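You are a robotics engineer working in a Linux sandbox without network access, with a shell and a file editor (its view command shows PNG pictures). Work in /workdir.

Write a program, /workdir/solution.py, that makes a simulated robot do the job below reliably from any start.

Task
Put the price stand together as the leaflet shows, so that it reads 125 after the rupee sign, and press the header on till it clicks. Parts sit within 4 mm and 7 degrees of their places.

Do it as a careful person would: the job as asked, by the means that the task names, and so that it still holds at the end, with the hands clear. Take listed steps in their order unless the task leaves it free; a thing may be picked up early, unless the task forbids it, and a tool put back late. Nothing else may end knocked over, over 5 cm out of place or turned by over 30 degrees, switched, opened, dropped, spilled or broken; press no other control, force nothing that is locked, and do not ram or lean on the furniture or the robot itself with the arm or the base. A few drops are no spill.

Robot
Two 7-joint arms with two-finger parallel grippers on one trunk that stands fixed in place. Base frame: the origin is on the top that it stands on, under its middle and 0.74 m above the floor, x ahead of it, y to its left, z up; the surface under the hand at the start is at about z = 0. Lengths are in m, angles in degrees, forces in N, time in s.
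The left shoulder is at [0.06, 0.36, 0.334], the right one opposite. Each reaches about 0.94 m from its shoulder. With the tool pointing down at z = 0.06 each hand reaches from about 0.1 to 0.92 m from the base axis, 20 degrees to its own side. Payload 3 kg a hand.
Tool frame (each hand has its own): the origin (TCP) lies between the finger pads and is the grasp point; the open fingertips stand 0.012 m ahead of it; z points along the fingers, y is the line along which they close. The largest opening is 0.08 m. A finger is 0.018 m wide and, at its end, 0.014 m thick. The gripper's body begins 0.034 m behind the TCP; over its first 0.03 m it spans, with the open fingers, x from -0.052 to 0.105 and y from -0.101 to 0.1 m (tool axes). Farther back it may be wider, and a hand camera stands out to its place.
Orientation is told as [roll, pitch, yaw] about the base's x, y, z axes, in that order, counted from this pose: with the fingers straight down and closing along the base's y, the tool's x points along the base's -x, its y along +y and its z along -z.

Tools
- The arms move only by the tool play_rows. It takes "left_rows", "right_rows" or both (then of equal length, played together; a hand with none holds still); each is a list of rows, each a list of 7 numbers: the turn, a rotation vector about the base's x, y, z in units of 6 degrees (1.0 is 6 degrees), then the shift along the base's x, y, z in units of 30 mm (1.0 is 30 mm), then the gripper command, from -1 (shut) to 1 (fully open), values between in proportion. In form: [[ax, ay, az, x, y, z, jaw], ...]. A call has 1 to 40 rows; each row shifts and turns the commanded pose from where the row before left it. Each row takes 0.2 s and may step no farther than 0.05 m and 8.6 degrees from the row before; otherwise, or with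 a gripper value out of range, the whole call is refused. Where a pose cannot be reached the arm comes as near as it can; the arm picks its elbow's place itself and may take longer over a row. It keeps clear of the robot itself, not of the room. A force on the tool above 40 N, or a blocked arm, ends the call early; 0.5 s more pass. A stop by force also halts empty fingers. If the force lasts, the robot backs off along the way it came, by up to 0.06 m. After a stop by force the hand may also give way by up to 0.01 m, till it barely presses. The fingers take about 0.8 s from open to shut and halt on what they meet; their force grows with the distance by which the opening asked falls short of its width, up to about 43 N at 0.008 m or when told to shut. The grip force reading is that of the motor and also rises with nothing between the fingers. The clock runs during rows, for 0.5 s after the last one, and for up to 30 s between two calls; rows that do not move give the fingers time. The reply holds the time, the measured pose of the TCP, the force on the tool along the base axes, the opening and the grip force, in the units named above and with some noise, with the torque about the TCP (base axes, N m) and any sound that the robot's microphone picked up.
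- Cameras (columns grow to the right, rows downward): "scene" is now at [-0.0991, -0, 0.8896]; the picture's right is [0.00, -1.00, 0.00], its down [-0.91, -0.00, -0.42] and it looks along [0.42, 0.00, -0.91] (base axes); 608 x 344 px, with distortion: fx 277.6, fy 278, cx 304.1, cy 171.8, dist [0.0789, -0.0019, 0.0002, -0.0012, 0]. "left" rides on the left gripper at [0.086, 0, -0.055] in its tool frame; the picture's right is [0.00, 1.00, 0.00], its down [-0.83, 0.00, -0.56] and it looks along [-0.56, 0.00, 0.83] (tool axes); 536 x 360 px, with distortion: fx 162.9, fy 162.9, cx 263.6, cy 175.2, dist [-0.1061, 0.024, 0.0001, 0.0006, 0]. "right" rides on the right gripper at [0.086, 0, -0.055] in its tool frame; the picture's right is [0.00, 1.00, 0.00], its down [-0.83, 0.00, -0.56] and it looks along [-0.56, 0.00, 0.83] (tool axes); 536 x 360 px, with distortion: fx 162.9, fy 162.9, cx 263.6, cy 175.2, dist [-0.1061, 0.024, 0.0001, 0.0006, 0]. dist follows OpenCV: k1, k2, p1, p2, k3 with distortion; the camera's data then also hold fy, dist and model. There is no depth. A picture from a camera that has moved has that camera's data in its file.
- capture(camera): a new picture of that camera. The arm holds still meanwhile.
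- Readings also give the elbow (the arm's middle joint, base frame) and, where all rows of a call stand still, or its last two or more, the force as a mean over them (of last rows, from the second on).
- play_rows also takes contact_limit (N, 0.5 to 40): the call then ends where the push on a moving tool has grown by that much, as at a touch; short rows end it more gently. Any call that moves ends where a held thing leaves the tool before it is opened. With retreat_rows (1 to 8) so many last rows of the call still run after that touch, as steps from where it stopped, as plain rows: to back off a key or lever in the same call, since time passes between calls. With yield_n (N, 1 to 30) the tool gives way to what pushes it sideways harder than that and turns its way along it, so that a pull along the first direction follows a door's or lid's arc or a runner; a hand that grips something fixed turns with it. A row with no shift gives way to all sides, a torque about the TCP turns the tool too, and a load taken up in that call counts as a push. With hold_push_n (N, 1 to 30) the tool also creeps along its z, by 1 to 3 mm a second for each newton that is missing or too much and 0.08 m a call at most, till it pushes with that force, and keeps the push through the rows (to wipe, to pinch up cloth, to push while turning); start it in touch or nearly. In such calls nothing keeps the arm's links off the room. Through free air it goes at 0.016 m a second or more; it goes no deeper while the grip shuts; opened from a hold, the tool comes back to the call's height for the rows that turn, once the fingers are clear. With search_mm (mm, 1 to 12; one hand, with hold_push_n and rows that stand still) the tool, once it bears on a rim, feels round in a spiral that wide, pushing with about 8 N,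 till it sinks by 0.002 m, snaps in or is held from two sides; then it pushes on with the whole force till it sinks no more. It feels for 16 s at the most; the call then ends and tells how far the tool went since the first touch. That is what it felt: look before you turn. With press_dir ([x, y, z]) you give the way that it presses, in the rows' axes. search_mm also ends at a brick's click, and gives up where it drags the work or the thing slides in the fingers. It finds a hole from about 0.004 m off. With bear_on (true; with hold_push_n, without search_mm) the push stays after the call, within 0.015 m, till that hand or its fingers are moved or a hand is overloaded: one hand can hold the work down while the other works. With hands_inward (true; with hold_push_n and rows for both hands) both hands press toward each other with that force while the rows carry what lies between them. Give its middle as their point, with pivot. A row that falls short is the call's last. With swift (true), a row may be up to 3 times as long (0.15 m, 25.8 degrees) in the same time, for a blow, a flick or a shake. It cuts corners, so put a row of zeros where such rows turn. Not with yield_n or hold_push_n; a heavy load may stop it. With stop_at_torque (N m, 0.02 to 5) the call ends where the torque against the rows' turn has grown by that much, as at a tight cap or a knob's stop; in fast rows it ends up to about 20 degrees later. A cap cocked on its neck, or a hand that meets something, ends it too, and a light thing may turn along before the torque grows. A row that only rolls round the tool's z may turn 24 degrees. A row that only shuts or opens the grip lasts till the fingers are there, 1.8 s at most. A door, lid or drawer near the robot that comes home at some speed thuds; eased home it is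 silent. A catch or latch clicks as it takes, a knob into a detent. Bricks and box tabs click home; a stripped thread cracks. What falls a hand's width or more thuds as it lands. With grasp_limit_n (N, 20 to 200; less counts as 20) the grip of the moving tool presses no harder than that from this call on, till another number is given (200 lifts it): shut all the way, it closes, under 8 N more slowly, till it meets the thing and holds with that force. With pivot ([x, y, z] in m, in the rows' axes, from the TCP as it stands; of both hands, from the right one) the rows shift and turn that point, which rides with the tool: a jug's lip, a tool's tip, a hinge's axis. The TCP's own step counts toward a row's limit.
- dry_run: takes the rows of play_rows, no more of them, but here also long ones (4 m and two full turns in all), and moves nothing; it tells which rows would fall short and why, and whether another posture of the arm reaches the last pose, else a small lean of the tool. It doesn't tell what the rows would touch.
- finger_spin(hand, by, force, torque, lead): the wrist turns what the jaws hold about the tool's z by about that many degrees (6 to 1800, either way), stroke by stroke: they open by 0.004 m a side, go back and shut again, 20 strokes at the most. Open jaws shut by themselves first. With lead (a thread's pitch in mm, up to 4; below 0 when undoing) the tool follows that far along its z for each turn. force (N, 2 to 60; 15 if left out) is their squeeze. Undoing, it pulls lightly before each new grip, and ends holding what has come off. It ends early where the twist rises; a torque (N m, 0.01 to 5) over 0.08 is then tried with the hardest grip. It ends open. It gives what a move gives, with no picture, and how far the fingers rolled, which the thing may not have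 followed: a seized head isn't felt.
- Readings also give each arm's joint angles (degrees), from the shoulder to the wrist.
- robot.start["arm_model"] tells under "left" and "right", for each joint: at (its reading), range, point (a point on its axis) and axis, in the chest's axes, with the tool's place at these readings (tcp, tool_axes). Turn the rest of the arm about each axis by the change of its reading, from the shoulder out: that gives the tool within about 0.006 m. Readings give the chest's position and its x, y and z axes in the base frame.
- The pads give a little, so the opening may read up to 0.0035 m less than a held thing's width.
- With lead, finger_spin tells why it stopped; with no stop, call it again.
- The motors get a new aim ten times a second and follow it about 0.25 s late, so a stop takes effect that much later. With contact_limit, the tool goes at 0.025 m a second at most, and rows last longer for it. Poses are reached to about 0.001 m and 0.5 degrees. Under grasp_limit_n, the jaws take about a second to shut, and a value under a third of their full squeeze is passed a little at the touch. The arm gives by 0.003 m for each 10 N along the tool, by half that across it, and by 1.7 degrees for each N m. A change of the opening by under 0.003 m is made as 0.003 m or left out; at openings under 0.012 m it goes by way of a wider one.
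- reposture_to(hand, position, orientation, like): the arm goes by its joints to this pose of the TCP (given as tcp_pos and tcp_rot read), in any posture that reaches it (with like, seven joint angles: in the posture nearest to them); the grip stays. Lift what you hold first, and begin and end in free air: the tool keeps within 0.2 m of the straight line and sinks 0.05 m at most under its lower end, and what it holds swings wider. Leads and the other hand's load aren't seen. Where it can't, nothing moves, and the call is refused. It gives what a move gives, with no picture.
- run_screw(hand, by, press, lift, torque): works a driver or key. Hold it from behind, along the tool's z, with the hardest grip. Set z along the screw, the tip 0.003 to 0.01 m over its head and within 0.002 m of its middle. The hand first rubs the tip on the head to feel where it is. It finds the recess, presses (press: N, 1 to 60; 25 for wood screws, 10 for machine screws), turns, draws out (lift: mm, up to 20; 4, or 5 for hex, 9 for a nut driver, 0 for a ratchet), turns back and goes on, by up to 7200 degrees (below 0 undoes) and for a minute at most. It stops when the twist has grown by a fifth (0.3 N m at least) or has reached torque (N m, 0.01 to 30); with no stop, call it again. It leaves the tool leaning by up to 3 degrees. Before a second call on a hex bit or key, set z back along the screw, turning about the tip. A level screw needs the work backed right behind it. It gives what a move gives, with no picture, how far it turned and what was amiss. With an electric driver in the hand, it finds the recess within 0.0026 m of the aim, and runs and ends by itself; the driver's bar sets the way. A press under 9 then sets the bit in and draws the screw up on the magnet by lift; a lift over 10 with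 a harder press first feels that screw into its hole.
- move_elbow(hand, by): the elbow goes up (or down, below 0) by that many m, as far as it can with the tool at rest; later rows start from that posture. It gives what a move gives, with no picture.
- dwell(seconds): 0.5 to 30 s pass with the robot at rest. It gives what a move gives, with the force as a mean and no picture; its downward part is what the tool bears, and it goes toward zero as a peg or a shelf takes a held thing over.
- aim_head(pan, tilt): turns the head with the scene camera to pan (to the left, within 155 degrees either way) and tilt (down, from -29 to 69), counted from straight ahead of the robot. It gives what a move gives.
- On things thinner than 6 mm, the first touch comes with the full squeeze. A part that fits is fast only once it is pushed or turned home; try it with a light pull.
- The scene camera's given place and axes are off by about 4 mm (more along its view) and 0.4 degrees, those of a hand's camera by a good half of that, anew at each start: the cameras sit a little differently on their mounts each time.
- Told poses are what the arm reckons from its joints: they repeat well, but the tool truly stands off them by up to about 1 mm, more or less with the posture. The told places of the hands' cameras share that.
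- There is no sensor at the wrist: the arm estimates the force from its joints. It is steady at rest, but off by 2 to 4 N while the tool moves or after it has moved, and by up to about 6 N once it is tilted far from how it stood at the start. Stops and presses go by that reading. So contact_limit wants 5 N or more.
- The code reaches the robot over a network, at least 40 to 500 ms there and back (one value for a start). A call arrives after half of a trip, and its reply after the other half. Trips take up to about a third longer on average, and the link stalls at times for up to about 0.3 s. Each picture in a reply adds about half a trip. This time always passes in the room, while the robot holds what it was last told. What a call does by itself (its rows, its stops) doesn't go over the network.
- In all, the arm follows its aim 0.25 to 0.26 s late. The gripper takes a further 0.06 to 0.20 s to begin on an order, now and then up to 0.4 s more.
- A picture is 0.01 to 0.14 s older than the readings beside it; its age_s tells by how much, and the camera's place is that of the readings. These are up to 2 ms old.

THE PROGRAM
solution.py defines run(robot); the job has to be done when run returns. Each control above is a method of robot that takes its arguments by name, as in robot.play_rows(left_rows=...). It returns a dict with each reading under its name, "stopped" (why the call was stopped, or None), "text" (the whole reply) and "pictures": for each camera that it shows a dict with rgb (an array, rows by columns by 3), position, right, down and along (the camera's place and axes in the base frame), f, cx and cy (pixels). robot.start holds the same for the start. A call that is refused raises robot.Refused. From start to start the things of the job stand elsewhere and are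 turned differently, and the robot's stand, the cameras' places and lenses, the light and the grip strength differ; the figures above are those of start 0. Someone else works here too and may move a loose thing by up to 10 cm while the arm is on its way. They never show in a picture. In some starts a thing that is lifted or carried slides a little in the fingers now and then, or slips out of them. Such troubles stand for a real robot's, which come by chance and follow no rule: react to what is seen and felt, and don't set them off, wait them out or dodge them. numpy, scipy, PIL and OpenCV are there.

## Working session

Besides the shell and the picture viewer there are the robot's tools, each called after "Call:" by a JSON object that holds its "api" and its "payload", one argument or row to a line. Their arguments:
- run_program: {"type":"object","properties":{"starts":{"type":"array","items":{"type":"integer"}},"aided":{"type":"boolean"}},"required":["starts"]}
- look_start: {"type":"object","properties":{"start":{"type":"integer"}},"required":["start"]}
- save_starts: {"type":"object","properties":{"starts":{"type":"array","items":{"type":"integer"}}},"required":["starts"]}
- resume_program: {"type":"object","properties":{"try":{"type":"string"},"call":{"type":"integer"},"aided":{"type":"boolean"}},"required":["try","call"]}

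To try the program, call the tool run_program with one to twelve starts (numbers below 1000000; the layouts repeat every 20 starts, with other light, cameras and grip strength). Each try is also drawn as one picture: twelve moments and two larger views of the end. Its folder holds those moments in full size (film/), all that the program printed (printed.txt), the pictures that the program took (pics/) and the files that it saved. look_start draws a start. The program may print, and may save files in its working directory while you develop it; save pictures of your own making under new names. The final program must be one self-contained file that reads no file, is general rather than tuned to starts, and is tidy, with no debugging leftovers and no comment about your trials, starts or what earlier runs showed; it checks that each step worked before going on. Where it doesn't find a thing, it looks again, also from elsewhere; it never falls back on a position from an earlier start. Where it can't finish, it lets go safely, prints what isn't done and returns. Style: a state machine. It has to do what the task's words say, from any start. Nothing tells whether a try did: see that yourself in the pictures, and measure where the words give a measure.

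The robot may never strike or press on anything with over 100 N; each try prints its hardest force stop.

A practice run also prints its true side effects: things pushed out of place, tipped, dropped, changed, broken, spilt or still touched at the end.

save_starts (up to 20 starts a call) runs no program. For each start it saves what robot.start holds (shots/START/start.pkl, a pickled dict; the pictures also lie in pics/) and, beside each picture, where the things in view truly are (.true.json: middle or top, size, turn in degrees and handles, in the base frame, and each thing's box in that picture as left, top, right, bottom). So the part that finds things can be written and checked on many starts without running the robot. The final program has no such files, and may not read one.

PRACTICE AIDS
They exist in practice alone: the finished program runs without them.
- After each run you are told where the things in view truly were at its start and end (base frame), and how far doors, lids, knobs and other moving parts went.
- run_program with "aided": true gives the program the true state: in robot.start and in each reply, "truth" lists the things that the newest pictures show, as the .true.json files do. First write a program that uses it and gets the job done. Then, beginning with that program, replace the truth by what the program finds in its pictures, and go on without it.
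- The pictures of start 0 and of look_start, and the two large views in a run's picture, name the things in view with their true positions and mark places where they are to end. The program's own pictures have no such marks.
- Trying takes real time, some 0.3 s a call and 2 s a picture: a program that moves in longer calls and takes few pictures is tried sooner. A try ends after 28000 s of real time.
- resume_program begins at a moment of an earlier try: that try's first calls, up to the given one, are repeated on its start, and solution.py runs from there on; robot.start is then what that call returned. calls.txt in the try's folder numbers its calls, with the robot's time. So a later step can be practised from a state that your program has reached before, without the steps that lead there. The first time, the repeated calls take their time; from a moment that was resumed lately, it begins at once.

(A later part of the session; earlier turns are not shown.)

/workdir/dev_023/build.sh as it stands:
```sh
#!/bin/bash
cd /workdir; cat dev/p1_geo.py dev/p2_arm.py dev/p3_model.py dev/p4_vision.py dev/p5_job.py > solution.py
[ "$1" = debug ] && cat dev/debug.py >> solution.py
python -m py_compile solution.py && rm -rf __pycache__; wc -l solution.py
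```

```bash
cd /workdir && cat dev/p4_vision.py dev/p4b_search.py
```

```text
# ---------------------------------------------------------------- seeing

VIEW_SPREAD = spread(0.2, 0.2, 0.2, 0.04, 0.04, 0.04)     # of the told pose, between nearby views
BLEED = 0.22        # pixels by which a bright thing seems to reach into a dark one
CLEAR_ROWS = 0.77   # below this share of a picture the gripper's body fills it


def ramp(values, low, high):
    return np.clip((values - low) / (high - low), 0, 1)


def balanced(rgb):
    """The picture in units of the bright, nearly grey table top."""
    image = cv2.GaussianBlur(rgb.astype(np.float32), (0, 0), 0.6) + 3
    pixels = image[:int(0.6 * len(image)):3, ::3].reshape(-1, 3)
    tint = np.log(pixels / pixels.mean(1, keepdims=True))
    grey = np.zeros(3)
    for width in (0.25, 0.15, 0.1):
        miss = norm(tint - grey, axis=1)
        plain = pixels[miss <= max(width, np.percentile(miss, 10))]
        white = np.median(plain[plain.sum(1) >= np.median(plain.sum(1))], axis=0)
        grey = np.log(white / white.mean())
    return image / white


class View:
    """A picture of a hand camera, with the pose that the hand had."""

    def __init__(self, arm, picture):
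        self.arm, self.fingers = arm, make_fingers(arm.width)
        self.told_tool = camera_pose(picture) @ inv(arm.told_mount)
        self.error = np.zeros(6)
        self.mount_before = arm.mount_error, arm.mount_doubt
        self.focal = np.array([picture["f"], picture.get("fy", picture["f"])])
        self.centre = np.array([picture["cx"], picture["cy"]])
        self.lens = picture.get("dist", np.zeros(5))
        self.image = balanced(picture["rgb"])
        red, green, blue = np.log(self.image).transpose(2, 0, 1)
        warm, reddish = ramp(red - blue, 0.18, 0.3), ramp(red - green, 0.35, 0.5)
        yellowish = ramp(green - blue, 0.42, 0.55) * (1 - reddish)
        self.masks = {"red": warm * reddish, "yellow": warm * yellowish,
                      "wood": warm * (1 - reddish) * (1 - yellowish),
                      "dark": ramp(-green, 0.3, 0.6) * ramp(blue - red, -0.12, 0.0),
                      "white": ramp(green, -1.0, -0.7) * (1 - warm)}

    def tool(self):
        return self.told_tool @ nudge(self.error)

    def camera(self):
        return self.tool() @ self.arm.told_mount @ nudge(self.arm.mount_error)

    def project(self, points):
        local = carry(inv(self.camera()), points)
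        depth = np.maximum(local[..., 2], 1e-4)
        x, y = local[..., 0] / depth, local[..., 1] / depth
        square = np.minimum(x * x + y * y, 4.0)
        k1, k2, p1, p2, k3 = self.lens
        swell = 1 + square * (k1 + square * (k2 + square * k3))
        return self.centre + self.focal * np.stack([x * swell + 2 * p1 * x * y + p2 * (square + 2 * x * x),
                                                    y * swell + 2 * p2 * x * y + p1 * (square + 2 * y * y)], -1)

    def shows(self, pixels):
        rows, columns = self.image.shape[:2]
        return ((pixels > 6) & (pixels < (columns - 7, CLEAR_ROWS * rows))).all(-1)

    def read(self, pixels, image=None, mode=cv2.INTER_LINEAR):
        """Values at a two-dimensional array of pixels."""
        return cv2.remap(self.image if image is None else image, pixels.astype(np.float32), None, mode,
                         borderMode=cv2.BORDER_REPLICATE)

    def solids(self, scene):
        return [(body.pose(self.tool()), body.boxes) for body in scene] + [(self.tool(), self.fingers.boxes)]

    def unhidden(self, points, scene):
        """Which of the points the camera has in plain view."""
        eye = self.camera()[:3, 3]
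        rays = points.reshape(-1, 3) - eye
        short = (1 - cast(eye, rays, self.solids(scene))[0]) * norm(rays, axis=1)
        return self.shows(self.project(points)) & (short < 0.001).reshape(points.shape[:-1])


class Outline:
    """Points on those edges of a body that a view should show, each with room to both sides."""

    def __init__(self, view, body, scene, room):
        self.view, self.body = view, body
        place, eye = body.pose(view.tool()), view.camera()[:3, 3]
        ends = corners(body.boxes)[:, EDGES].reshape(-1, 2, 3)
        length = np.minimum(norm(np.diff(view.project(carry(place, ends)), axis=1)[:, 0], axis=1), 300)
        count = np.where(length > 4, np.clip((length - 3) / 3, 1, 40), 0).astype(int)
        edge = np.repeat(np.arange(len(ends)), count)
        order = np.arange(len(edge)) - np.repeat(np.cumsum(count) - count, count)
        share = (1.5 + (order + 0.5) * (length - 3)[edge] / count[edge]) / length[edge]
        along = ends[edge, 1] - ends[edge, 0]
        points = carry(place, ends[edge, 0] + share[:, None] * along)
        to_corner = np.minimum(share, 1 - share) * norm(along, axis=1)
        keep = view.shows(view.project(points)) & (to_corner > body.rounding[edge // 12])
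        edge, points, along = edge[keep], points[keep], along[keep] @ place[:3, :3].T

        pixels = view.project(points)
        slopes = np.stack([view.project(points + step) - pixels for step in 1e-5 * np.eye(3)], -1) / 1e-5
        across = np.einsum("nij,nj->ni", slopes, along)[:, ::-1] * (-1, 1)
        across /= norm(across, axis=1)[:, None] + 1e-12
        gain = np.einsum("ni,nij->nj", across, slopes)
        one_pixel = gain / (gain ** 2).sum(1)[:, None].clip(1e-9)

        rays = points - eye + np.array([-0.03, 0.03, -room, room])[:, None, None] * one_pixel
        reach, box, normal = cast(eye, rays.reshape(-1, 3), view.solids(scene))
        beyond = (reach.reshape(4, -1)[:2] - 1) * norm(points - eye, axis=1)
        box, normal = box.reshape(4, -1), normal.reshape(4, -1, 3)
        names = [colour for thing in scene + [view.fingers] for colour in thing.colours] + ["table"]
        colour = np.array(names)[box]
        own = sum(len(thing.boxes) for thing in scene[:scene.index(body)]) + edge // 12
        on_edge = ((box[:2] == own) & (np.abs(beyond) < 0.0006)).any(0) & (beyond > -0.0006).all(0)
        bold = colour[0] != colour[1]
        folded = (normal[0] * normal[1]).sum(1) < 0.5
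        alone = ((colour[:2] == colour[2:]) & (np.abs(normal[:2] - normal[2:]).sum(2) < 0.3)).all(0)
        keep = on_edge & (bold | folded) & alone & (colour != "robot").all(0)
        self.edge, self.across, self.gain, self.bold = edge[keep], across[keep], gain[keep], bold[keep]

        outward = (CORNERS[EDGES].sum(1) - 1)[self.edge % 12]
        grazed = np.abs(self.gain @ place[:3, :3]) * outward / norm(self.gain, axis=1)[:, None]
        rim = np.abs(np.sign(self.gain @ place[:3, :3] * outward).sum(1)) == 2
        inset = (np.where(rim[:, None], grazed, outward * 0.5 ** 0.5) - outward) @ place[:3, :3].T
        self.points = points[keep] + body.rounding[self.edge // 12, None] * inset
        self.pixels = view.project(self.points)
        self.vague = np.where(rim & self.bold, 0.1 * MM, 0.25 * MM + 0.1 * body.rounding[self.edge // 12])

    def measure(self, reach):
        """How far across the nearest clear edge lies from each point, in pixels, and its contrast."""
        if not len(self.edge):
            return np.zeros(0), np.zeros(0)
        steps = np.arange(-reach - 0.75, reach + 0.8, 0.25)
        line = self.pixels[:, None] + steps[:, None] * self.across[:, None]
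        side = (self.across[:, ::-1] * (-1, 1))[:, None]
        profile = sum(self.view.read(line + k * side, mode=cv2.INTER_CUBIC) for k in (-1, 0, 1)) / 3
        slope = norm(profile[:, 4:] - profile[:, :-4], axis=2)
        before, here, after, steps = slope[:, :-2], slope[:, 1:-1], slope[:, 2:], steps[3:-3]
        merit = np.where((here >= before) & (here > after), here * np.exp(-(steps / reach) ** 2), 0)
        best = np.arange(len(merit)), merit.argmax(1)
        bend = np.minimum(before[best] - 2 * here[best] + after[best], -1e-6)
        offset = steps[best[1]] + np.clip(0.125 * (before[best] - after[best]) / bend, -0.25, 0.25)
        light = profile.mean(2)
        rise = ((light[:, 4:] - light[:, :-4]) / (light[:, 2:-2] + 0.05))[:, 1:-1][best]
        return offset + BLEED * self.bold * np.clip(2 * rise, -1, 1), np.where(merit[best] > 0, here[best], 0)


def response(points, gain, place):
    """How gain . point grows with a small shift and turn of the pose that carries the points."""
    return np.hstack([gain @ place[:3, :3], np.cross(points - place[:3, 3], gain) @ place[:3, :3]])


def fit(views, bodies, scene, reaches=(3, 2, 1.5)):
    """Move the bodies, the views and the camera's mount till the outlines lie on the pictured edges."""
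    arm = views[0].arm
    free = views + bodies
    slot = {thing: slice(6 * k + 6, 6 * k + 12) for k, thing in enumerate(free)}
    apart = [norm(difference(view.told_tool, views[-1].told_tool) * (1, 1, 1, 0.1, 0.1, 0.1)) for view in views]
    spreads = np.concatenate([np.ones(6)] + [VIEW_SPREAD * (0.6 + 8 * length) for length in apart]
                             + [body.play for body in bodies])
    prior = np.diag(spreads ** -2)
    mount_before, doubt_before = views[0].mount_before
    prior[:6, :6] = inv(doubt_before)

    for reach in reaches:
        slopes, misses, weights = [], [], []
        for view, body in itertools.product(views, bodies):
            outline = Outline(view, body, scene, min(reach, 2.5))
            points, gain = outline.points, outline.gain
            slope = np.zeros((len(points), len(prior)))
            slope[:, :6] = -response(points, gain, view.camera())
            if not body.held():
                slope[:, slot[view]] = -response(points, gain, view.tool())
            for link in body.chain():
                if link in slot:
                    slope[:, slot[link]] = response(points, gain, link.pose(view.tool()) @ link.pivot)
            miss, contrast = outline.measure(reach)
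            shared = 0.12 ** 2 + (outline.vague * norm(gain, axis=1)) ** 2
            variance = 0.25 ** 2 + shared * np.bincount(outline.edge)[outline.edge]
            slopes.append(slope)
            misses.append(miss)
            weights.append(ramp(contrast, 0.03, 0.1) / variance)
        slope, miss, weight = np.vstack(slopes), np.concatenate(misses), np.concatenate(weights)
        errors = np.concatenate([arm.mount_error - mount_before] + [thing.error for thing in free])
        change = np.zeros(len(prior))
        for tolerance in np.geomspace(reach, max(0.5, reach / 4), 6):
            trust = weight / (1 + ((slope @ change - miss) / tolerance) ** 2)
            stiffness = slope.T @ (slope * trust[:, None]) + prior
            change = np.linalg.solve(stiffness, slope.T @ (trust * miss) - prior @ errors)
        arm.mount_error = arm.mount_error + change[:6]
        for thing in free:
            thing.error = thing.error + change[slot[thing]]
    arm.mount_doubt = inv(stiffness)[:6, :6] + np.diag((0.04 * MOUNT_SPREAD) ** 2)


def trial(views, body, scene, seat, play, reaches):
    """Fit a body from this seat in its parent, changing nothing: its support, and where it came to lie."""
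    with unchanged([body, views[0].arm] + views):
        body.put(body.parent, seat, play, body.pivot[:3, 3])
        fit(views, [body], scene, reaches)
        return support(views, body, scene), body.in_parent()


def support(views, body, scene):
    """The share of a body's outline that lies on an edge in the pictures; the newest one must agree."""
    found = []
    for view in views:
        outline = Outline(view, body, scene, 1.5)
        miss, contrast = outline.measure(1.5)
        found.append(((np.abs(miss) < 0.8) & (contrast > 0.04))[outline.bold])
    return min(np.concatenate(found + [np.zeros(5)]).mean(), np.append(found[-1], np.ones(8)).mean() + 0.15)


def scan(view, body, scene, start, drops, rolls=(0.0,)):
    """How well the picture shows the body at each drop and roll from a pose in its parent, and those poses."""
    seats = [start @ body.pivot @ pose((0, 0, -drop), roll=roll) @ inv(body.pivot)
             for drop, roll in itertools.product(drops, rolls)]
    with unchanged([body]):
        body.seat, body.error = start, np.zeros(6)
        outline, place = Outline(view, body, scene, 1.0), body.pose(view.tool())
    if not len(outline.edge):
        return np.zeros(len(seats)), seats
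    moves = place @ inv(start) @ np.array(seats) @ inv(place)
    pixels = view.project(outline.points @ moves[:, :3, :3].transpose(0, 2, 1) + moves[:, None, :3, 3])
    along = outline.across[:, ::-1] * (-1, 1)
    step = sum(view.read(pixels + k * along + outline.across) - view.read(pixels + k * along - outline.across)
               for k in (-1, 0, 1)) / 3
    contrast = norm(step, axis=2) * view.shows(pixels)
    telling = np.minimum(np.abs(outline.gain @ place[:3, 2]) * MM, 0.4) / np.bincount(outline.edge)[outline.edge] ** 0.8
    return (contrast / (contrast + 0.05)) @ telling / telling.sum(), seats


def span(reach, step):
    return np.arange(-round(reach / step), round(reach / step) + 1) * step


# The strokes of each sign, in millimetres to the right of the tile's middle and above its underside.
SIGNS = {
    "rupee": [[(-11, 45), (12, 45)], [(-11, 36), (12, 36)],
              [(-4, 45), (2, 43), (3, 36), (1, 30), (-4, 27), (-9, 26), (5, 12)]],
    "1": [[(-7, 37), (2, 46), (2, 12)]],
    "2": [[(-10, 37), (-7, 43), (0, 46), (7, 43), (10, 37), (7, 30), (-9, 12), (11, 12)]],
    "3": [[(-9, 41), (-5, 45), (0, 46), (6, 44), (9, 38), (6, 32), (-2, 30), (6, 28), (10, 21), (7, 14),
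           (0, 12), (-7, 14), (-11, 19)]],
    "5": [[(10, 45), (-7, 45), (-8, 31), (-2, 34), (5, 32), (9, 27), (9, 19), (5, 13), (-1, 11), (-7, 14),
           (-10, 19)]],
    "7": [[(-11, 45), (10, 45), (-3, 12)]],
}


def read_sign(views, tile, scene):
    """How well the tile's front matches each of SIGNS, from -1 to 1, in the view that shows it best."""
    right, up = np.meshgrid(np.arange(-15, 16), np.arange(12, 50))
    face = np.stack([np.full(right.shape, -2.5), -right, up], -1) * MM
    best, scores = 0.0, np.zeros(len(SIGNS))
    for view in views:
        points = carry(tile.pose(view.tool()), face)
        seen, pixels = view.unhidden(points, scene), view.project(points)
        stretch = np.linalg.svd([pixels[19, 16] - pixels[19, 15], pixels[20, 15] - pixels[19, 15]])[1]
        if seen.mean() < 0.7 or stretch[1] * seen.mean() ** 3 <= best:
            continue
        best = stretch[1] * seen.mean() ** 3
        light = view.read(pixels, mode=cv2.INTER_CUBIC).mean(2)
        ink = (1 - light / cv2.blur(cv2.dilate(light, np.ones((5, 15))), (9, 9)))[seen]
        for k, strokes in enumerate(SIGNS.values()):
            drawn = np.zeros((46, 39), np.float32)
            cv2.polylines(drawn, [np.add(line, (19, -8)).astype(np.int32) for line in strokes], False, 1, 3)
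            drawn = cv2.GaussianBlur(drawn, (0, 0), 1.5)
            scores[k] = max(np.corrcoef(drawn[row:row + 38, column:column + 31][seen], ink)[0, 1]
                            for row in range(1, 8) for column in range(2, 7))
    return np.nan_to_num(scores)


CELL = 0.003
TABLE = np.stack(np.meshgrid(np.arange(-0.05, 0.7, CELL), np.arange(-0.65, 0.75, CELL), [0.0],
                             indexing="ij"), -1)[:, :, 0]


def map_from_above(views, height, value, held):
    """The mean of value(masks) over the views, on a level grid; 0 where none sees it."""
    total, count = 0, 0
    for view in views:
        points = TABLE + (0, 0, height)
        seen = np.repeat(np.repeat(view.unhidden(points[::3, ::3], held), 3, 0), 3, 1)
        seen = seen[:TABLE.shape[0], :TABLE.shape[1]]
        total = total + seen * view.read(view.project(points), value(view.masks))
        count = count + seen
    return (total / np.maximum(count, 1)).astype(np.float32)


def likely_places(views, body, headings, held):
    """Poses on the table where the colour has the body's size and shape, the best first."""
    colour, size = body.colours[0], body.boxes[:, :2, 1].max(0)
    height = body.boxes[:2, 2, 1].mean() if colour == "wood" else body.boxes[0, 2, 1]
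    inside = map_from_above(views, height, lambda m: 2 * m[colour] + m["red"] + m["yellow"] - 1, held)
    around = map_from_above(views, height, lambda m: 2 * m[colour] - 1, held)
    steps = np.arange(-60, 61) * CELL
    grid = np.stack(np.meshgrid(steps, steps, indexing="ij"), -1)
    scores = []
    for angle in headings:
        outside = (np.abs(grid @ pose(yaw=angle)[:2, :2]) - size).max(-1)
        core, band = (outside < 0) & (outside > -0.025), (outside > 0) & (outside < 0.02)
        scores.append(sum(cv2.filter2D(image, -1, (sign * part / part.sum()).astype(np.float32)) / 2
                          for image, part, sign in ((inside, core, 1), (around, band, -1))))
    best, angle = np.max(scores, 0), np.argmax(scores, 0)
    places = []
    while len(places) < 3 and best.max() > 0.3:
        cell = np.unravel_index(best.argmax(), best.shape)
        places.append(pose(TABLE[cell], headings[angle[cell]]))
        best[norm(TABLE - TABLE[cell], axis=-1) < 0.06] = 0
    return places


# ---------------------------------------------------------------- searching for a fallen part

def fresh_edges(view, scene):
    """Per pixel, the edges that no known thing explains, as a vector of twice their angle."""
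    right, down = (cv2.Sobel(view.image, -1, *axis, scale=1 / 8) for axis in ((1, 0), (0, 1)))
    doubled = np.stack([(right ** 2 - down ** 2).sum(2), 2 * (right * down).sum(2)], -1)
    doubled = cv2.GaussianBlur(doubled, (0, 0), 0.8)
    doubled /= norm(doubled, axis=2, keepdims=True) + 0.04 ** 2
    for body in scene:
        outline = Outline(view, body, scene, 0.5)
        dashes = outline.pixels[:, None] + outline.across[:, None, ::-1] * [(-4, 4), (4, -4)]
        cv2.polylines(doubled, list(np.round(dashes).astype(np.int32)), False, (0, 0), 5)
    doubled[int(CLEAR_ROWS * len(doubled)):] = doubled[:4] = doubled[:, :4] = doubled[:, -4:] = 0
    return doubled


def hull_corners(body, places):
    return np.einsum("nij,bkj->nbki", places[:, :3, :3], corners(body.hull)) + places[:, None, None, :3, 3]


def likeness(views, edges, body, places):
    """How well the body's hull at each of many poses matches the edges and the colours in the views."""
    points, total, weight = hull_corners(body, places), 0, 0
    for view, field in zip(views, edges):
        eye = np.einsum("nji,nj->ni", places[:, :3, :3], view.camera()[:3, 3] - places[:, :3, 3])[:, None]
        beyond = (eye > body.hull[:, :, 1]) * 1 - (eye < body.hull[:, :, 0])
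        facing = (beyond[:, :, None] * (CORNERS[EDGES].sum(1) - 1) > 0).any(-1)
        pixels = view.project(points).astype(np.float32)
        start, along = pixels[:, :, EDGES[:, 0]], pixels[:, :, EDGES[:, 1]] - pixels[:, :, EDGES[:, 0]]
        line = start[..., None, :] + along[..., None, :] * np.linspace(0.1, 0.9, 5, dtype=np.float32)[:, None]
        seen = view.read(line.reshape(len(places), -1, 2), field).reshape(line.shape)
        x, y, length = along[..., :1], along[..., 1:], norm(along, axis=-1) + 1e-3
        merit = ((seen[..., 0] * (y * y - x * x) - seen[..., 1] * 2 * x * y) / length[..., None] ** 2).clip(-0.2, 0.8)
        merit = merit.mean(-1)
        inner = 0.7 * line[..., 2, :] + 0.3 * pixels.mean(2, keepdims=True)
        for box, colour in zip(range(len(body.hull)), (body.colours[0], body.colours[-1])):
            if colour in view.masks:
                merit[:, box] += 0.4 * view.read(inner[:, box], view.masks[colour])
        total = total + (merit * facing * length ** 0.7).sum((1, 2))
        weight = weight + (facing * length ** 0.7).sum((1, 2))
    return total / weight


def best_unlike(body, places, scores, count, apart):
    """The indices of the best poses whose hulls differ by this much."""
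    shapes = np.sort(hull_corners(body, places), axis=2).reshape(len(places), -1)
    left, chosen = np.argsort(-scores), []
    while len(left) and len(chosen) < count:
        chosen.append(left[0])
        left = left[np.abs(shapes[left] - shapes[left[0]]).max(1) > apart]
    return chosen


def resting_places(views, body, scene, near, scatter):
    """Poses in which a part may have come to rest after a fall from this one: random guesses, bettered in rounds."""
    random, count = np.random.default_rng(round(scatter / MM)), 80000
    middle, sharp = body.middle[:3, 3], [fresh_edges(view, scene) for view in views]

    def lowest(places):
        return hull_corners(body, places)[..., 2].min((1, 2))

    def rate(places):
        batches = np.array_split(places, len(places) // 4000 + 1)
        afloat = np.maximum(0, np.abs(lowest(places) - 0.02) - 0.022)
        to_base = norm(np.abs((places @ body.middle)[:, :2, 3]) - np.abs(views[0].arm.shoulder[:2]), axis=1)
        return (np.concatenate([likeness(views, edges, body, batch) for batch in batches])
                - 20 * afloat - 20 * np.maximum(0, 0.12 - to_base))

    upright = random.random(count) < 0.25
    yaw = np.where(upright, heading(near) + random.normal(0, 15, count), random.uniform(0, 360, count))
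    pitch = np.where(upright, 0, random.choice((-90, 90), count)) + random.normal(0, 18, count)
    places = np.tile(np.eye(4), (count, 1, 1))
    places[:, :3, :3] = Rotation.from_euler("ZYX", np.c_[yaw, pitch, random.normal(0, 8, count)], True).as_matrix()
    places[:, :3, 3] = near[:3, 3] - places[:, :3, :3] @ middle
    places[:, :2, 3] += random.normal(0, 1, (count, 2)) * np.where(upright, scatter / 3, scatter)[:, None]
    places[:, 2, 3] += random.choice((0, 0, 0.018, 0.018, 0.039), count) - lowest(places)
    for blur, rounds, keep in ((4.0, 12, 400), (2.5, 30, 80), (1.2, 60, 12)):
        edges = [(1 + 0.6 * blur) * cv2.GaussianBlur(field, (0, 0), blur) for field in sharp]
        scores = rate(places)
        chosen = np.argsort(-scores)[:2000]
        places, scores = places[chosen], scores[chosen]
        for _ in range(rounds):
            steps = random.normal(0, blur, (len(places), 6)) * random.uniform(0, 1.5, (len(places), 1))
            others = places.copy()
            others[:, :3, :3] = Rotation.from_rotvec(1.5 * DEG * steps[:, 3:]).as_matrix() @ places[:, :3, :3]
            others[:, :3, 3] += (places - others)[:, :3, :3] @ middle + MM * steps[:, :3]
            other_scores = rate(others)
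            places[other_scores > scores] = others[other_scores > scores]
            scores = np.maximum(scores, other_scores)
        chosen = best_unlike(body, places, scores, keep, 0.005)
        places, scores = places[chosen], scores[chosen]
    return places, scores


def find_fallen(views, body, scene, near, scatter):
    """The support and the pose of the likeliest place of a part that fell from this pose, the right way round."""
    sign = np.array([name == body.name for name in SIGNS])

    def settle(place):
        return trial(views, body, scene + [body], place, ASTRAY, (3, 2, 1.5, 1.5))

    def possible(place):
        return (gap(body, place, TABLE_TOP, pose()) > -0.004 and
                all(gap(body, place, other, other.pose()) > (-0.005 if other.parent else -0.014) for other in scene))

    def lettering(place):
        body.put(None, place, ASTRAY)
        scores = read_sign(views, body, scene + [body]) if sign.any() else sign
        return scores @ sign - 0.6 if scores.any() else 0.0

    def unlikeness(place):
        return norm(place[:3, 3] - near[:3, 3] * (1, 1, 0)) - 0.005 * np.trace(place[:3, :3].T @ near[:3, :3])

    body.put(None, None, ASTRAY, body.middle[:3, 3])
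    guesses, scores = resting_places(views, body, scene, near, scatter)
    fits = [(*settle(guess), score) for guess, score in zip(guesses, scores)]
    quality, place, _ = max(fits, key=lambda entry: possible(entry[1]) * (entry[0] + entry[2]))
    flips = pose(), pose(yaw=180), pose(pitch=180), pose(roll=180)
    ways = [settle(way) for way in sorted((place @ body.middle @ flip @ inv(body.middle) for flip in flips),
                                          key=unlikeness)]
    with unchanged([body]):
        merits = np.array([quality + lettering(way) for quality, way in ways])
    quality, place = ways[np.argmax(merits > merits.max() - (0.25 if ways[0][1][2, 2] > 0.7 else 0.05))]
    return quality * possible(place), place
```

```bash
cd /workdir && cat dev/debug.py dev/drop2.py dev/lg.sh dev/bd.sh dev/build.sh; W=200 dev/lg.sh 026_start171 '[A-Z]{4}|found|plan|hold|dry|!!|noted' | tail -70
```

```text
# ======================= DEV ONLY =======================
import pickle, time, traceback, re as _re
np.set_printoptions(precision=2, suppress=True, linewidth=200)
_NAMES={'foot':'price stand foot','stem':'square stem','frame':'price frame','header':'offer header','rupee':'rupee sign tile','1':'figure one tile','2':'figure two tile','5':'figure five tile','3':'figure three tile','7':'figure seven tile','parts holder':'parts holder','tile holder':'tile holder'}
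U=np.array([1e3,1e3,1e3,57.3,57.3,57.3])
class _Rec:
    def __init__(s,robot):
        s._r=robot; s.start=robot.start; s.Refused=robot.Refused; s.calls=[]; s.truth={}; s.t=0; s.f=open('log.txt','w')
    def log(s,*a): print('%3d %6.1f'%(len(s.calls),s.t),*a,file=s.f,flush=True)
    def __getattr__(s,name):
        def call(**kw):
            try: r=getattr(s._r,name)(**kw)
            except s.Refused as e:
                s.calls.append((name,kw,'REFUSED '+str(e))); s.log('   REFUSED',name,e); raise
            s.calls.append((name,kw,r)); s.t=r.get('t',s.t)
            if name=='capture' and r.get('truth'):
                t=r['truth']; s.truth={x['name']:x for x in (t['things'] if isinstance(t,dict) else t)}
            extra=[l for l in r['text'].split('\n') if not _re.match(r'(t|left_[\w ]+|right_[\w ]+|chest [\w]+|head pan, tilt|truth):',l) and 'joints allow' not in l and not l.startswith('stops so far')]
            extra=[l.replace('the force on the tool changed by as much as was asked','touch').split('; the commanded pose now lies')[0] for l in extra]
            if name=='dry_run':
                if 'every row' not in r['text']: s.log('   dry',_re.sub(r'; another.*|.*fall short: row [\d, ]*','',r['text'].replace('\n',' '))[:90])
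            elif name!='capture' and ((r['stopped'] and 'contact_limit' not in kw) or any('touch' not in l for l in extra)): s.log('   !!',name,{k:v for k,v in kw.items() if 'rows' not in k},'STOP' if r['stopped'] else '',' | '.join(extra)[:260])
            return r
        return call
def _wrap(cls,name,after=None,before=None):
    f=getattr(cls,name)
    def g(self,*a,**k):
        if before: before(self,*a)
        r=f(self,*a,**k)
        if after: after(self,r,*a)
        return r
    g.__name__=name; setattr(cls,name,g)
def _off(job,b):
    t=job.robot.truth.get(_NAMES.get(b.name))
    if not t: return ''
    P=b.pose(); c=carry(P,[0,0,b.height/2])
    return 'T%s/%.1f/t%s'%(((c-t['centre'])*1e3).round(1),wrap(heading(P)-t['yaw']-90,90),t['tilt'])
def _track(job,r,*roots):
    sc=job.scene(); out=[]
    show=list(roots)+([job.part] if job.todo and job.todo[0] in job.parts else [])+([job.kind.carrier] if job.todo and job.foot in roots else [])
    for b in dict.fromkeys(show):
        if b.known(): out.append('%s s%.2f %s %s'%(b.name[:6],support(job.views,b,sc),'' if b.parent is None else (b.error*U).round(1),_off(job,b)))
    job.robot.log('  track',r,len(job.views),' ; '.join(out))
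    if _HOOK: _HOOK(job,roots)
_HOOK=None
_wrap(Job,'track',_track)
_wrap(Job,'home_in',lambda j,r,goal,tip,*a: j.robot.log('  home_in',r,(difference(goal@pose(tip),j.arm.pose@pose(tip))*U).round(2),'F',j.arm.force))
_wrap(Job,'push_down',lambda j,r,st,force: j.robot.log('  pushed',force,'h=%.2f'%(j.height_over_seat()*1e3),'over mouth %.2f'%((j.height_over_seat()-j.kind.depth)*1e3),'F',j.arm.force))
_fs=Job.follow_slide
def _follow(j):
    a=j.part.in_parent(); s=j.part.seat; _fs(j)
    if j.part.seat is not s: j.robot.log('  SLIDE',j.part.name,(difference(a,j.part.in_parent())*U).round(1),_off(j,j.part))
Job.follow_slide=_follow
_wrap(Job,'note_grip',lambda j,r,p: j.robot.log('  noted',(difference(j._g,j.gripped)*U).round(1),_off(j,j.part),'s%.2f'%support(j.views,j.part,j.scene())),before=lambda j,p: setattr(j,'_g',j.gripped))
_wrap(Job,'shift_thing',lambda j,r,root,shift: j.robot.log('  slide',root.name,(shift*1e3).round(),r,(j.slid[root]*1e3).round()))
_wrap(Job,'outlook',lambda j,r,names: j.robot.log('  outlook',r) if len(names)>1 and not any(f.name=='rated_shifts' for f in traceback.extract_stack()) else None)
_su=support
def support(views,body,scene):
    r=_su(views,body,scene); f=traceback.extract_stack()[-2]
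    if f.name in('check','take_hold'): views[0].arm.robot.log('  seen',f.name,body.name,'%.2f'%r,'z %.1f'%(body.seat[2,3]*1e3))
    return r
_tr=trial
def trial(views,body,scene,seat,play,reaches):
    r=_tr(views,body,scene,seat,play,reaches)
    if r[0]<0.8 and not any(f.name=='find_fallen' for f in traceback.extract_stack()): views[0].arm.robot.log('  trial',body.name,'%.2f'%r[0],(r[1][:3,3]*1e3).round(1))
    return r
_wrap(Arm,'grip',lambda a,r,w: a.robot.log('  grip',round(w,3),a.width,'F',a.force))
_wrap(Job,'first_in_reach',lambda j,r,b,*a: j.robot.log('  plan',j.arm.side[0],b.name,r and 'c%.1f %s y%d l%d %d>%d'%(r.cost,(r.grip[:3,3]*1e3).round(),round(heading(r.grip@FINGERS_DOWN)),round(np.degrees(np.arcsin(-r.grip[2,0]))),round(heading(r.turn_from)),round(heading(r.turn_to)))))
_rs=read_sign
def read_sign(views,tile,scene):
    m=_rs(views,tile,scene); views[0].arm.robot.log('  sign',list(SIGNS)[m.argmax()],np.sort(m)[-2:].round(2)); return m
def _diff(j):
    t=j.robot.truth
    try: T=lambda b:(carry(b.pose(),[0,0,b.height/2])-t[_NAMES[b.name]]['centre'])*1e3; d=T(j.part)-T(j.kind.carrier)
    except KeyError: return '?'
    fw=-j.arm.pose[:3,0]*(1,1,0); fw/=norm(fw); return (np.array([fw,np.cross([0,0,1],fw),[0,0,1]])@d).round(1)
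for _n in [n for n in 'begin swap_arms survey read_tiles choose make_room pick lost carry align insert press release check arrange back_off finish put_back give_up search take_up take_over lay_back'.split() if hasattr(Job,n)]:
    def _b(j,*a,_n=_n):
        h=' h=%.1f F=%s w=%.1f'%(j.height_over_seat()*1e3,j.arm.force,j.arm.width*1e3) if j.load() and j.todo else ''
        j.robot.log(_n.upper(),j.todo[:1],j.arm.side[0],h,'D %s mount %s'%(_diff(j),(j.arm.mount_error*U).round(2)) if _n in('insert',) else '')
    _wrap(Job,_n,before=_b)
_run=run
def run(robot):
    rec=_Rec(robot); t0=time.time()
    try: _run(rec)
    except Exception:
        rec.log(traceback.format_exc()); print("CRASH",traceback.format_exc().splitlines()[-1][:80])
    finally:
        rec.log('END cpu %.0f'%(time.time()-t0))
        if type(robot).__name__!='Fake':
            for c in rec.calls:
                if isinstance(c[2],dict):
                    for p in c[2].get('pictures',{}).values(): p['rgb']=int(p['rgb'].sum())
            pickle.dump(dict(start=rec.start,calls=rec.calls),open('rec.pkl','wb'))
_ff=find_fallen
def find_fallen(views,body,scene,near,scatter):
    q,P=_ff(views,body,scene,near,scatter); rb=views[0].arm.robot; t=rb.truth.get(_NAMES[body.name])
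    rb.log('  found q%.2f'%q,None if P is None else ((P@body.middle)[:3,3]*1e3).round(1),None if P is None else 'tilt %d up%d'%(np.degrees(np.arccos(P[2,2])),P[2,0]<0),'truth',t and (t['centre'],t['tilt']))
    return q,P
_wrap(Job,'take_hold',lambda j,r,thing,kind,plan: j.robot.log('  hold',r,(difference(thing.pose()@plan.turn_from@plan.grip,j.arm.pose)*U).round(1),'w%.1f'%(j.arm.width*1e3)) if thing.parent is None else None)

# dev: let parts go on the first lift, to practise the recovery
_carry=Job.carry
def _dropping(j):
    if not hasattr(j,'_todrop'):
        j._rng=np.random.default_rng(int(abs(j.robot.start['pictures']['left']['rgb'].sum())))
        j._todrop=[n if n!='tile' else str(j._rng.choice(list(POCKETS))) for n in _DROP]
    if j.todo[0] in j._todrop:
        j._todrop.remove(j.todo[0]); r=j._rng
        j.arm.go(shifted(j.arm.pose,(r.uniform(0,.008),r.uniform(-.003,.003),r.uniform(.05,.16))))
        j.arm.laden=False; j.arm.grip(0.08); j.robot.log('DROP',j.todo[0]); raise Slipped()
    return _carry(j)
_dropping.__name__='carry'; Job.carry=_dropping
#!/bin/bash
# lg.sh RUN [grep pattern]
for d in /workdir/runs/*$1*; do echo "== $d"; sed '/Traceback/,$d' $d/log.txt | grep -E "${2:-.}" | sed 's/np.float64//; s/  */ /g' | cut -c1-${W:-210}; done
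#!/bin/bash
# debug build that drops the named parts once
cd /workdir; dev/build.sh debug >/dev/null; echo "_DROP='$*'.split()" >> solution.py; cat dev/drop2.py >> solution.py; python -m py_compile solution.py; rm -rf __pycache__
#!/bin/bash
cd /workdir; cat dev/p1_geo.py dev/p2_arm.py dev/p3_model.py dev/p4_vision.py dev/p4b_search.py dev/p5_job.py > solution.py
[ "$1" = debug ] && cat dev/debug.py >> solution.py
python -m py_compile solution.py && rm -rf __pycache__; wc -l solution.py
== /workdir/runs/026_start171
 0 0.0 BEGIN ['stem'] l 
 6 12.2 SURVEY ['stem'] l 
 14 21.4 trial tile holder 0.48 [259.6 253.6 0.5]
 14 21.4 trial tile holder 0.74 [340.4 276. 0.2]
 14 21.4 trial parts holder 0.34 [292.2 206. 0.4]
 14 21.4 CHOOSE ['stem'] l 
 14 21.4 READ_TILES ['stem'] l 
 20 33.3 CHOOSE ['stem'] l 
 20 33.3 ARRANGE ['stem'] l 
 20 33.3 CHOOSE ['stem'] l 
 20 33.3 SWAP_ARMS ['stem'] l 
 27 52.5 SURVEY ['stem'] r 
 35 61.6 CHOOSE ['stem'] r 
 36 61.6 plan r stem c0.8 [ 0. 0. 73.] y90 l0 0>90
 36 61.6 PICK ['stem'] r 
 42 68.7 seen take_hold stem 0.72 z 6.0
 46 74.7 noted [-0.1 0.4 -0.1 -0.2 -0. 0.1] T[-0.6 2.1 -0.7]/0.2/t0 s0.67
 49 79.3 !! play_rows {} heard: thud
 49 79.3 DROP stem
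 49 79.3 LOST ['stem'] r h=143.5 F=[-1.1 -2.8 -1.2] w=79.5 
 51 81.9 SEARCH ['stem'] r 
 70 99.9 found q0.89 [159.8 247.8 7.7] tilt 90 up0 truth ([0.16, 0.246, 0.01], 90)
 70 99.9 CHOOSE ['stem'] r 
 70 99.9 SEARCH ['stem'] r 
 88 127.2 found q0.96 [159.8 247.7 8.1] tilt 90 up0 truth ([0.16, 0.246, 0.01], 90)
 88 127.2 CHOOSE ['stem'] r 
 88 127.2 SEARCH ['stem'] r 
106 154.4 found q0.80 [160.9 247.3 9.2] tilt 90 up0 truth ([0.16, 0.246, 0.01], 90)
106 154.4 CHOOSE ['stem'] r 
106 154.4 SEARCH ['stem'] r 
124 181.3 found q0.92 [159.9 247.5 8.1] tilt 89 up0 truth ([0.16, 0.246, 0.01], 90)
124 181.3 CHOOSE ['stem'] r 
124 181.3 SEARCH ['stem'] r 
142 207.6 found q0.82 [160.7 247.2 9.1] tilt 90 up0 truth ([0.16, 0.246, 0.01], 90)
142 207.6 CHOOSE ['stem'] r 
142 207.6 SEARCH ['stem'] r 
160 233.6 found q0.96 [160.1 247.6 8.2] tilt 89 up0 truth ([0.16, 0.246, 0.01], 90)
160 233.6 CHOOSE ['stem'] r 
160 233.6 SEARCH ['stem'] r 
178 260.3 found q0.74 [160.9 247.3 8.9] tilt 90 up0 truth ([0.16, 0.246, 0.01], 90)
178 260.3 CHOOSE ['stem'] r 
178 260.3 SEARCH ['stem'] r 
196 286.9 found q0.79 [160. 247.4 8.3] tilt 89 up0 truth ([0.16, 0.246, 0.01], 90)
196 286.9 CHOOSE ['stem'] r 
196 286.9 SEARCH ['stem'] r 
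196 286.9 GIVE_UP ['stem'] r 
```

```bash
cd /workdir && W=170 dev/lg.sh 026_start164 '[A-Z]{4}|found|plan|hold|dry|!!|noted' | tail -90
```

```text
 42 88.3 trial parts holder 0.72 [330.7 301.3 0.5]
 42 88.3 trial parts holder 0.48 [447.5 302.9 3.9]
 42 88.3 trial parts holder 0.14 [324.7 358.2 1.3]
 42 88.3 seen take_hold stem 0.86 z 6.0
 47 97.1 noted [-0.5 -0.1 -0. 0. -0. 0. ] T[ 0.6 0.5 -0. ]/-0.0/t0 s0.87
 50 102.9 DROP stem
 50 102.9 LOST ['stem'] r h=85.9 F=[ 1.2 -1.7 -0.4] w=79.9 
 52 106.5 SEARCH ['stem'] r 
 71 130.3 found q0.57 [262.3 297.8 48. ] tilt 1 up0 truth ([0.263, 0.298, 0.049], 0)
 71 130.3 CHOOSE ['stem'] r 
 72 130.3 plan r stem c0.3 [ 0. 0. 73.] y-90 l0 90>90
 72 130.3 PICK ['stem'] r 
 78 149.8 trial parts holder 0.70 [330.7 301. 0.2]
 78 149.8 trial parts holder 0.64 [331.8 301.7 0.2]
 78 149.8 trial parts holder 0.70 [330.7 301. 0.3]
 78 149.8 trial parts holder 0.37 [450.8 302.2 1.7]
 78 149.8 trial parts holder 0.30 [379.6 303. 0.3]
 78 149.8 seen take_hold stem 0.85 z 6.0
 82 157.3 noted [-0.2 -0.1 0. 0. -0. 0. ] T[ 0.4 -0.1 -0.4]/-0.0/t0 s0.89
 83 160.2 CARRY ['stem'] r h=18.7 F=[ 0. 1.2 -0.1] w=20.2 
 86 165.5 ALIGN ['stem'] r h=213.5 F=[ 0.5 -1.4 -1.9] w=20.2 
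 93 174.3 INSERT ['stem'] r h=38.7 F=[ 0.9 0.4 -0.2] w=20.2 D [-0.3 0.1 0.5] mount [ 2.19 3.89 -0.42 -0.37 0.13 0.07]
104 193.2 PRESS ['stem'] r h=0.5 F=[-0.1 -0.8 -0.7] w=20.2 
105 195.8 RELEASE ['stem'] r h=0.5 F=[1.7 0.3 1.5] w=20.2 
107 199.3 CHECK ['stem'] r h=41.0 F=[0.1 0.2 0.5] w=36.0 
111 203.2 CHOOSE ['frame'] r 
113 206.6 plan r frame c0.5 [ 0. 0. 68.] y90 l0 0>0
113 206.6 PICK ['frame'] r 
119 214.8 seen take_hold frame 0.90 z 18.0
123 221.6 noted [ 0.2 -0.5 0.1 0.3 -0. 0.1] T[ 0.4 -0.5 0.1]/-0.3/t0 s0.72
126 228.0 !! play_rows {} heard: thud
126 228.0 DROP frame
126 228.0 LOST ['frame'] r h=37.4 F=[ 1.4 -1.7 -1.7] w=79.9 
128 231.8 SEARCH ['frame'] r 
147 257.7 found q0.83 [464.4 319.7 25.6] tilt 73 up1 truth ([0.465, 0.32, 0.026], 73)
147 257.7 CHOOSE ['frame'] r 
147 257.7 SWAP_ARMS ['frame'] r 
154 297.6 SURVEY ['frame'] l 
162 310.1 CHOOSE ['frame'] l 
163 310.1 plan l frame c4.0 [-18. 0. 8.] y0 l66 0>0
163 310.1 TAKE_UP ['frame'] l 
169 322.4 seen take_hold frame 0.95 z 14.1
173 332.7 hold True [ 1. 0.7 -2.7 0. 0.3 0. ] w29.5
180 353.5 TAKE_OVER ['frame'] r 
180 353.5 plan r frame None
180 353.5 LAY_BACK ['frame'] r 
188 376.5 CHOOSE ['frame'] l 
190 378.9 plan l frame c4.0 [-18. 0. 8.] y0 l66 0>0
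190 378.9 TAKE_UP ['frame'] l 
196 386.7 seen take_hold frame 0.88 z 15.3
200 396.6 hold True [ 0.7 0.7 -5. -0. 0. -0.1] w29.5
207 416.8 TAKE_OVER ['frame'] r 
207 416.8 plan r frame None
207 416.8 LAY_BACK ['frame'] r 
215 439.8 CHOOSE ['frame'] l 
217 442.3 plan l frame c0.1 [-6. 0. 8.] y0 l90 0>0
217 442.3 TAKE_UP ['frame'] l 
219 444.7 hold False [ -0.1 -0.2 277.2 -1.9 -6.9 2.4] w59.8
219 444.7 SEARCH ['frame'] l 
237 468.5 found q0.84 [463.8 326. 11.7] tilt 97 up1 truth ([0.465, 0.326, 0.012], 98)
237 468.5 CHOOSE ['frame'] l 
238 468.5 plan l frame c2.3 [-18. 0. 8.] y0 l90 0>0
238 468.5 TAKE_UP ['frame'] l 
244 494.1 seen take_hold frame 0.80 z 17.4
248 503.9 hold True [ 0.2 -1.1 -4.6 0. 0.4 0.3] w29.5
255 524.4 TAKE_OVER ['frame'] r 
256 524.4 plan r frame c0.8 [ 0. 0. 68.] y90 l0 0>0
258 528.5 hold False [ 0.7 0.9 100.1 0.3 -0.1 0.2] w60.1
260 530.6 hold False [ -0.4 0.2 101.3 0.1 0.3 0.2] w60.1
260 530.6 LAY_BACK ['frame'] r 
268 555.1 CHOOSE ['frame'] l 
270 557.7 plan l frame c0.5 [-6. 0. 8.] y0 l90 0>0
270 557.7 TAKE_UP ['frame'] l 
272 560.0 hold False [ 1.4 0.2 278.1 0.2 0.9 -0.3] w59.8
272 560.0 SEARCH ['frame'] l 
290 583.9 found q0.95 [464.5 325.8 12.2] tilt 97 up1 truth ([0.466, 0.326, 0.012], 98)
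290 583.9 CHOOSE ['frame'] l 
291 583.9 plan l frame c2.3 [-18. 0. 8.] y0 l90 0>0
291 583.9 TAKE_UP ['frame'] l 
297 610.5 seen take_hold frame 0.85 z 17.8
301 620.3 hold True [-0.3 0.5 -4.6 -0.2 -0.1 0.3] w29.5
308 640.5 TAKE_OVER ['frame'] r 
309 640.5 plan r frame c0.8 [ 0. 0. 68.] y90 l0 0>0
311 644.4 hold False [ 0.6 0.6 100.9 -0.1 -0.2 -0.2] w60.1
317 650.9 hold False [-0.7 -1.2 34.8 -0.1 0.2 0. ] w60.1
317 650.9 LAY_BACK ['frame'] r 
326 677.0 CHOOSE ['frame'] l 
328 679.5 plan l frame c0.5 [-6. 0. 8.] y0 l90 0>0
328 679.5 TAKE_UP ['frame'] l 
328 679.5 GIVE_UP ['frame'] l 
```

```bash
cd /workdir && W=170 dev/lg.sh 026_start177 '[A-Z]{4}|found|plan|hold|dry|!!|noted' | awk '/DROP header/{f=1} f' | head -60; ls runs/026_start177 runs/026_start177/film
```

```text
633 909.1 DROP header
633 909.1 LOST ['header'] r h=-56.3 F=[ 0.2 -0.9 0.1] w=80.0 
635 912.3 SEARCH ['header'] r 
654 931.4 found q0.99 [371.1 303.8 31.7] tilt 77 up1 truth ([0.372, 0.303, 0.033], 77)
654 931.4 CHOOSE ['header'] r 
655 931.4 dry (row 18: joint 2, 5 at its end (1 is at the shoulder); short by 0.012 m and 4.0 degrees; n
656 931.4 dry (row 18: joint 4, 6 at its end (1 is at the shoulder); short by 0.073 m and 22.0 degrees; 
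656 931.4 plan r header None
656 931.4 SEARCH ['header'] r 
674 964.8 found q0.97 [371. 303.6 31.8] tilt 76 up1 truth ([0.372, 0.303, 0.033], 77)
674 964.8 CHOOSE ['header'] r 
675 964.8 dry (row 18: joint 2, 5 at its end (1 is at the shoulder); short by 0.012 m and 4.0 degrees; n
676 964.8 dry (row 18: joint 5, 7 at its end (1 is at the shoulder); short by 0.008 m and 2.0 degrees; n
676 964.8 plan r header None
676 964.8 SEARCH ['header'] r 
694 997.5 found q0.95 [370.9 303.8 31.5] tilt 76 up1 truth ([0.372, 0.303, 0.033], 77)
694 997.5 CHOOSE ['header'] r 
695 997.5 dry (row 18: joint 2, 5 at its end (1 is at the shoulder); short by 0.012 m and 4.0 degrees; n
696 997.5 dry (row 18: joint 5, 7 at its end (1 is at the shoulder); short by 0.008 m and 3.0 degrees; n
696 997.5 plan r header None
696 997.5 SEARCH ['header'] r 
697 997.5 SWAP_ARMS ['header'] r 
704 1030.0 SURVEY ['header'] l 
712 1040.1 CHOOSE ['header'] l 
712 1040.1 SEARCH ['header'] l 
712 1040.1 SWAP_ARMS ['header'] l 
719 1058.8 SURVEY ['header'] r 
727 1068.5 CHOOSE ['header'] r 
727 1068.5 SEARCH ['header'] r 
745 1088.9 found q0.98 [371.3 303.5 31.9] tilt 76 up1 truth ([0.372, 0.303, 0.033], 77)
745 1088.9 CHOOSE ['header'] r 
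746 1088.9 dry (row 18: joint 2, 5 at its end (1 is at the shoulder); short by 0.013 m and 4.0 degrees; n
747 1088.9 dry (row 18: joint 4, 6 at its end (1 is at the shoulder); short by 0.073 m and 22.0 degrees; 
747 1088.9 plan r header None
747 1088.9 SEARCH ['header'] r 
765 1122.6 found q0.95 [371.1 303.8 31.7] tilt 76 up1 truth ([0.372, 0.303, 0.033], 77)
765 1122.6 CHOOSE ['header'] r 
766 1122.6 dry (row 18: joint 2, 5 at its end (1 is at the shoulder); short by 0.012 m and 4.0 degrees; n
767 1122.6 dry (row 18: joint 4, 6 at its end (1 is at the shoulder); short by 0.073 m and 22.0 degrees; 
767 1122.6 plan r header None
767 1122.6 SEARCH ['header'] r 
768 1122.6 SWAP_ARMS ['header'] r 
775 1156.2 SURVEY ['header'] l 
783 1166.0 CHOOSE ['header'] l 
783 1166.0 SEARCH ['header'] l 
783 1166.0 GIVE_UP ['header'] l 
runs/026_start177:
calls.txt
film
film.png
log.txt
pics
printed.txt
rec.pkl
solution.py

runs/026_start177/film:
00_0s.png
01_38s.png
02_84s.png
03_130s.png
04_184s.png
05_261s.png
06_427s.png
07_586s.png
08_726s.png
09_849s.png
10_1046s.png
11_1166s.png
```

```bash
cd /workdir && cat dev/replay.py dev/pics.py; W=200 dev/lg.sh 026_start164 | awk '$1>=169 && $1<=182 || $1>=244 && $1<=262 || $1>=301 && $1<=318'
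```

```text
"""replay.py RUN [calls at which to draw the fit ...]: feeds the recorded replies to the present code"""
import sys,os,pickle,glob
src=''.join(open(f'/workdir/dev/{f}.py').read() for f in('p1_geo','p2_arm','p3_model','p4_vision','p4b_search','p5_job','debug'))
open('/tmp/src.py','w').write(src); exec(compile(src,'/tmp/src.py','exec'))
o=open('/workdir/dev/off.py').read(); exec(o[o.index('def overlay'):])
class Done(BaseException): pass
class Fake:
    replay=True
    class Refused(Exception): pass
    def __init__(s,run,stop=1e9):
        f=sorted(glob.glob(f'/workdir/runs/*{run}*/rec.pkl'))[-1]; s.pics=sorted(glob.glob(f[:-7]+'pics/*.png'),key=lambda n:int(os.path.basename(n).split('_')[0])); s.pics=[p for p in s.pics if not os.path.basename(p).startswith('000_')]
        d=pickle.load(open(f,'rb')); s.start=d['start']; s.calls=d['calls']; s.i=0; s.stop=stop
    def __getattr__(s,name):
        def call(**kw):
            if s.i>=min(len(s.calls),s.stop): raise Done
            j=s.i
            if name=='capture':
                while j<len(s.calls) and s.calls[j][0]!='capture': j+=1
                if j>=len(s.calls): raise Done
            elif s.calls[j][0]!=name:
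                if name=='dry_run': return dict(text='every row is in reach')
                while s.calls[j][0]=='dry_run': j+=1
                if s.calls[j][0]!=name: return s.last
            s.i=j+1; r=s.calls[j][2]
            if isinstance(r,str): raise s.Refused(r)
            if name=='capture':
                k=sum(c[0]=='capture' for c in s.calls[:j]); rgb=cv2.imread(s.pics[k])[...,::-1].copy(); cam,p=list(r['pictures'].items())[0]
                assert int(rgb.sum())==p['rgb'],(k,s.pics[k]); r=dict(r,pictures={cam:dict(p,rgb=rgb)})
            if 'left_width' in r: s.last=r
            return r
        return call
if __name__=='__main__':
    at=[int(a) for a in sys.argv[2:]]; F=Fake(sys.argv[1],max(at)+1 if at else 1e9); ims=[]; os.chdir('/tmp')
    def hook(job,roots):
        if F.i in at: ims.extend(overlay(v,job.scene(),job.scene())[:,270:-270] for v in job.views[-3:])
    _HOOK=hook
    try: run(F)
    except Done: pass
    if ims: sheet(ims,3)
"""pics.py RUN call..: the pictures taken at or before these calls (call:count), upside down"""
import sys,glob,pickle,os,cv2,numpy as np
ims=[]
for a in sys.argv[1:]:
    if '_' in a:
        f=sorted(glob.glob(f'/workdir/runs/*{a}*/rec.pkl'))[-1]; calls=pickle.load(open(f,'rb'))['calls']
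        P=[p for p in sorted(glob.glob(f[:-7]+'pics/*.png'),key=lambda n:int(os.path.basename(n).split('_')[0])) if not os.path.basename(p).startswith('000_')]
        idx=[i+1 for i,c in enumerate(calls) if c[0]=='capture']; continue
    c,n=(list(map(int,a.split(':')))+[1])[:2]; k=sum(i<=c for i in idx)
    for j in range(k-n,k):
        im=cv2.imread(P[j])[:290][::-1,::-1]; im=np.clip(im*(230/np.percentile(im,99.5)),0,255).astype(np.uint8).copy(); cv2.putText(im,str(idx[j]),(5,18),0,.6,(0,255,0),2); ims.append(im)
while len(ims)%3: ims.append(ims[0]*0)
cv2.imwrite('/tmp/a.png',np.vstack([np.hstack(ims[i:i+3]) for i in range(0,len(ims),3)]))
169 322.4 track True 3 frame s0.96 T[-1.2 0.6 -0.6]/1.7/t73
169 322.4 seen take_hold frame 0.95 z 14.1
170 325.2 grip 0.05 0.05 F [-0.1 2.6 -0.1]
173 332.7 grip 0 0.0295 F [2.2 4. 0.1]
173 332.7 hold True [ 1. 0.7 -2.7 0. 0.3 0. ] w29.5
180 353.5 TAKE_OVER ['frame'] r 
180 353.5 plan r frame None
180 353.5 LAY_BACK ['frame'] r 
244 494.1 track True 3 frame s0.85 T[-0.9 0.3 0.3]/-0.0/t98
244 494.1 seen take_hold frame 0.80 z 17.4
245 497.1 grip 0.05 0.0497 F [1.1 1.6 0.5]
248 503.9 grip 0 0.0295 F [-0.1 2.8 0.3]
248 503.9 hold True [ 0.2 -1.1 -4.6 0. 0.4 0.3] w29.5
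255 524.4 TAKE_OVER ['frame'] r 
256 524.4 plan r frame c0.8 [ 0. 0. 68.] y90 l0 0>0
258 528.5 trial frame 0.39 [380.4 44.2 355.1]
258 528.5 trial frame 0.38 [384.4 44.9 353.7]
258 528.5 track False 1 frame s0.23 T[-1.3 4. 3.3]/-0.0/t8
258 528.5 hold False [ 0.7 0.9 100.1 0.3 -0.1 0.2] w60.1
260 530.6 trial frame 0.39 [379.8 44.2 352.3]
260 530.6 trial frame 0.43 [384.3 38.9 353.9]
260 530.6 track False 1 frame s0.20 T[-1.3 4. 3.3]/-0.0/t8
260 530.6 hold False [ -0.4 0.2 101.3 0.1 0.3 0.2] w60.1
260 530.6 LAY_BACK ['frame'] r 
301 620.3 grip 0 0.0295 F [ 0.5 1.6 -0.1]
301 620.3 hold True [-0.3 0.5 -4.6 -0.2 -0.1 0.3] w29.5
308 640.5 TAKE_OVER ['frame'] r 
309 640.5 plan r frame c0.8 [ 0. 0. 68.] y90 l0 0>0
311 644.4 trial frame 0.40 [380.1 43.1 353.9]
311 644.4 trial frame 0.52 [381.6 45.3 354.7]
311 644.4 track False 1 frame s0.24 T[-0.8 4.6 0.6]/-0.5/t8
311 644.4 hold False [ 0.6 0.6 100.9 -0.1 -0.2 -0.2] w60.1
313 646.5 trial frame 0.47 [380. 43.6 350.9]
313 646.5 trial frame 0.65 [383.4 45.7 355.5]
313 646.5 track True 1 frame s0.60 T[3.4 1.7 7.9]/-0.3/t8
317 650.9 trial frame 0.37 [386.6 45.1 358. ]
317 650.9 trial frame 0.44 [388.9 45.6 354.9]
317 650.9 track False 3 frame s0.31 T[3.4 1.7 7.9]/-0.3/t8
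317 650.9 hold False [-0.7 -1.2 34.8 -0.1 0.2 0. ] w60.1
317 650.9 LAY_BACK ['frame'] r 
```

```bash
cd /workdir && python dev/pics.py 026_start164 163:6 256:4 309:6
```

```text
(no output)
```

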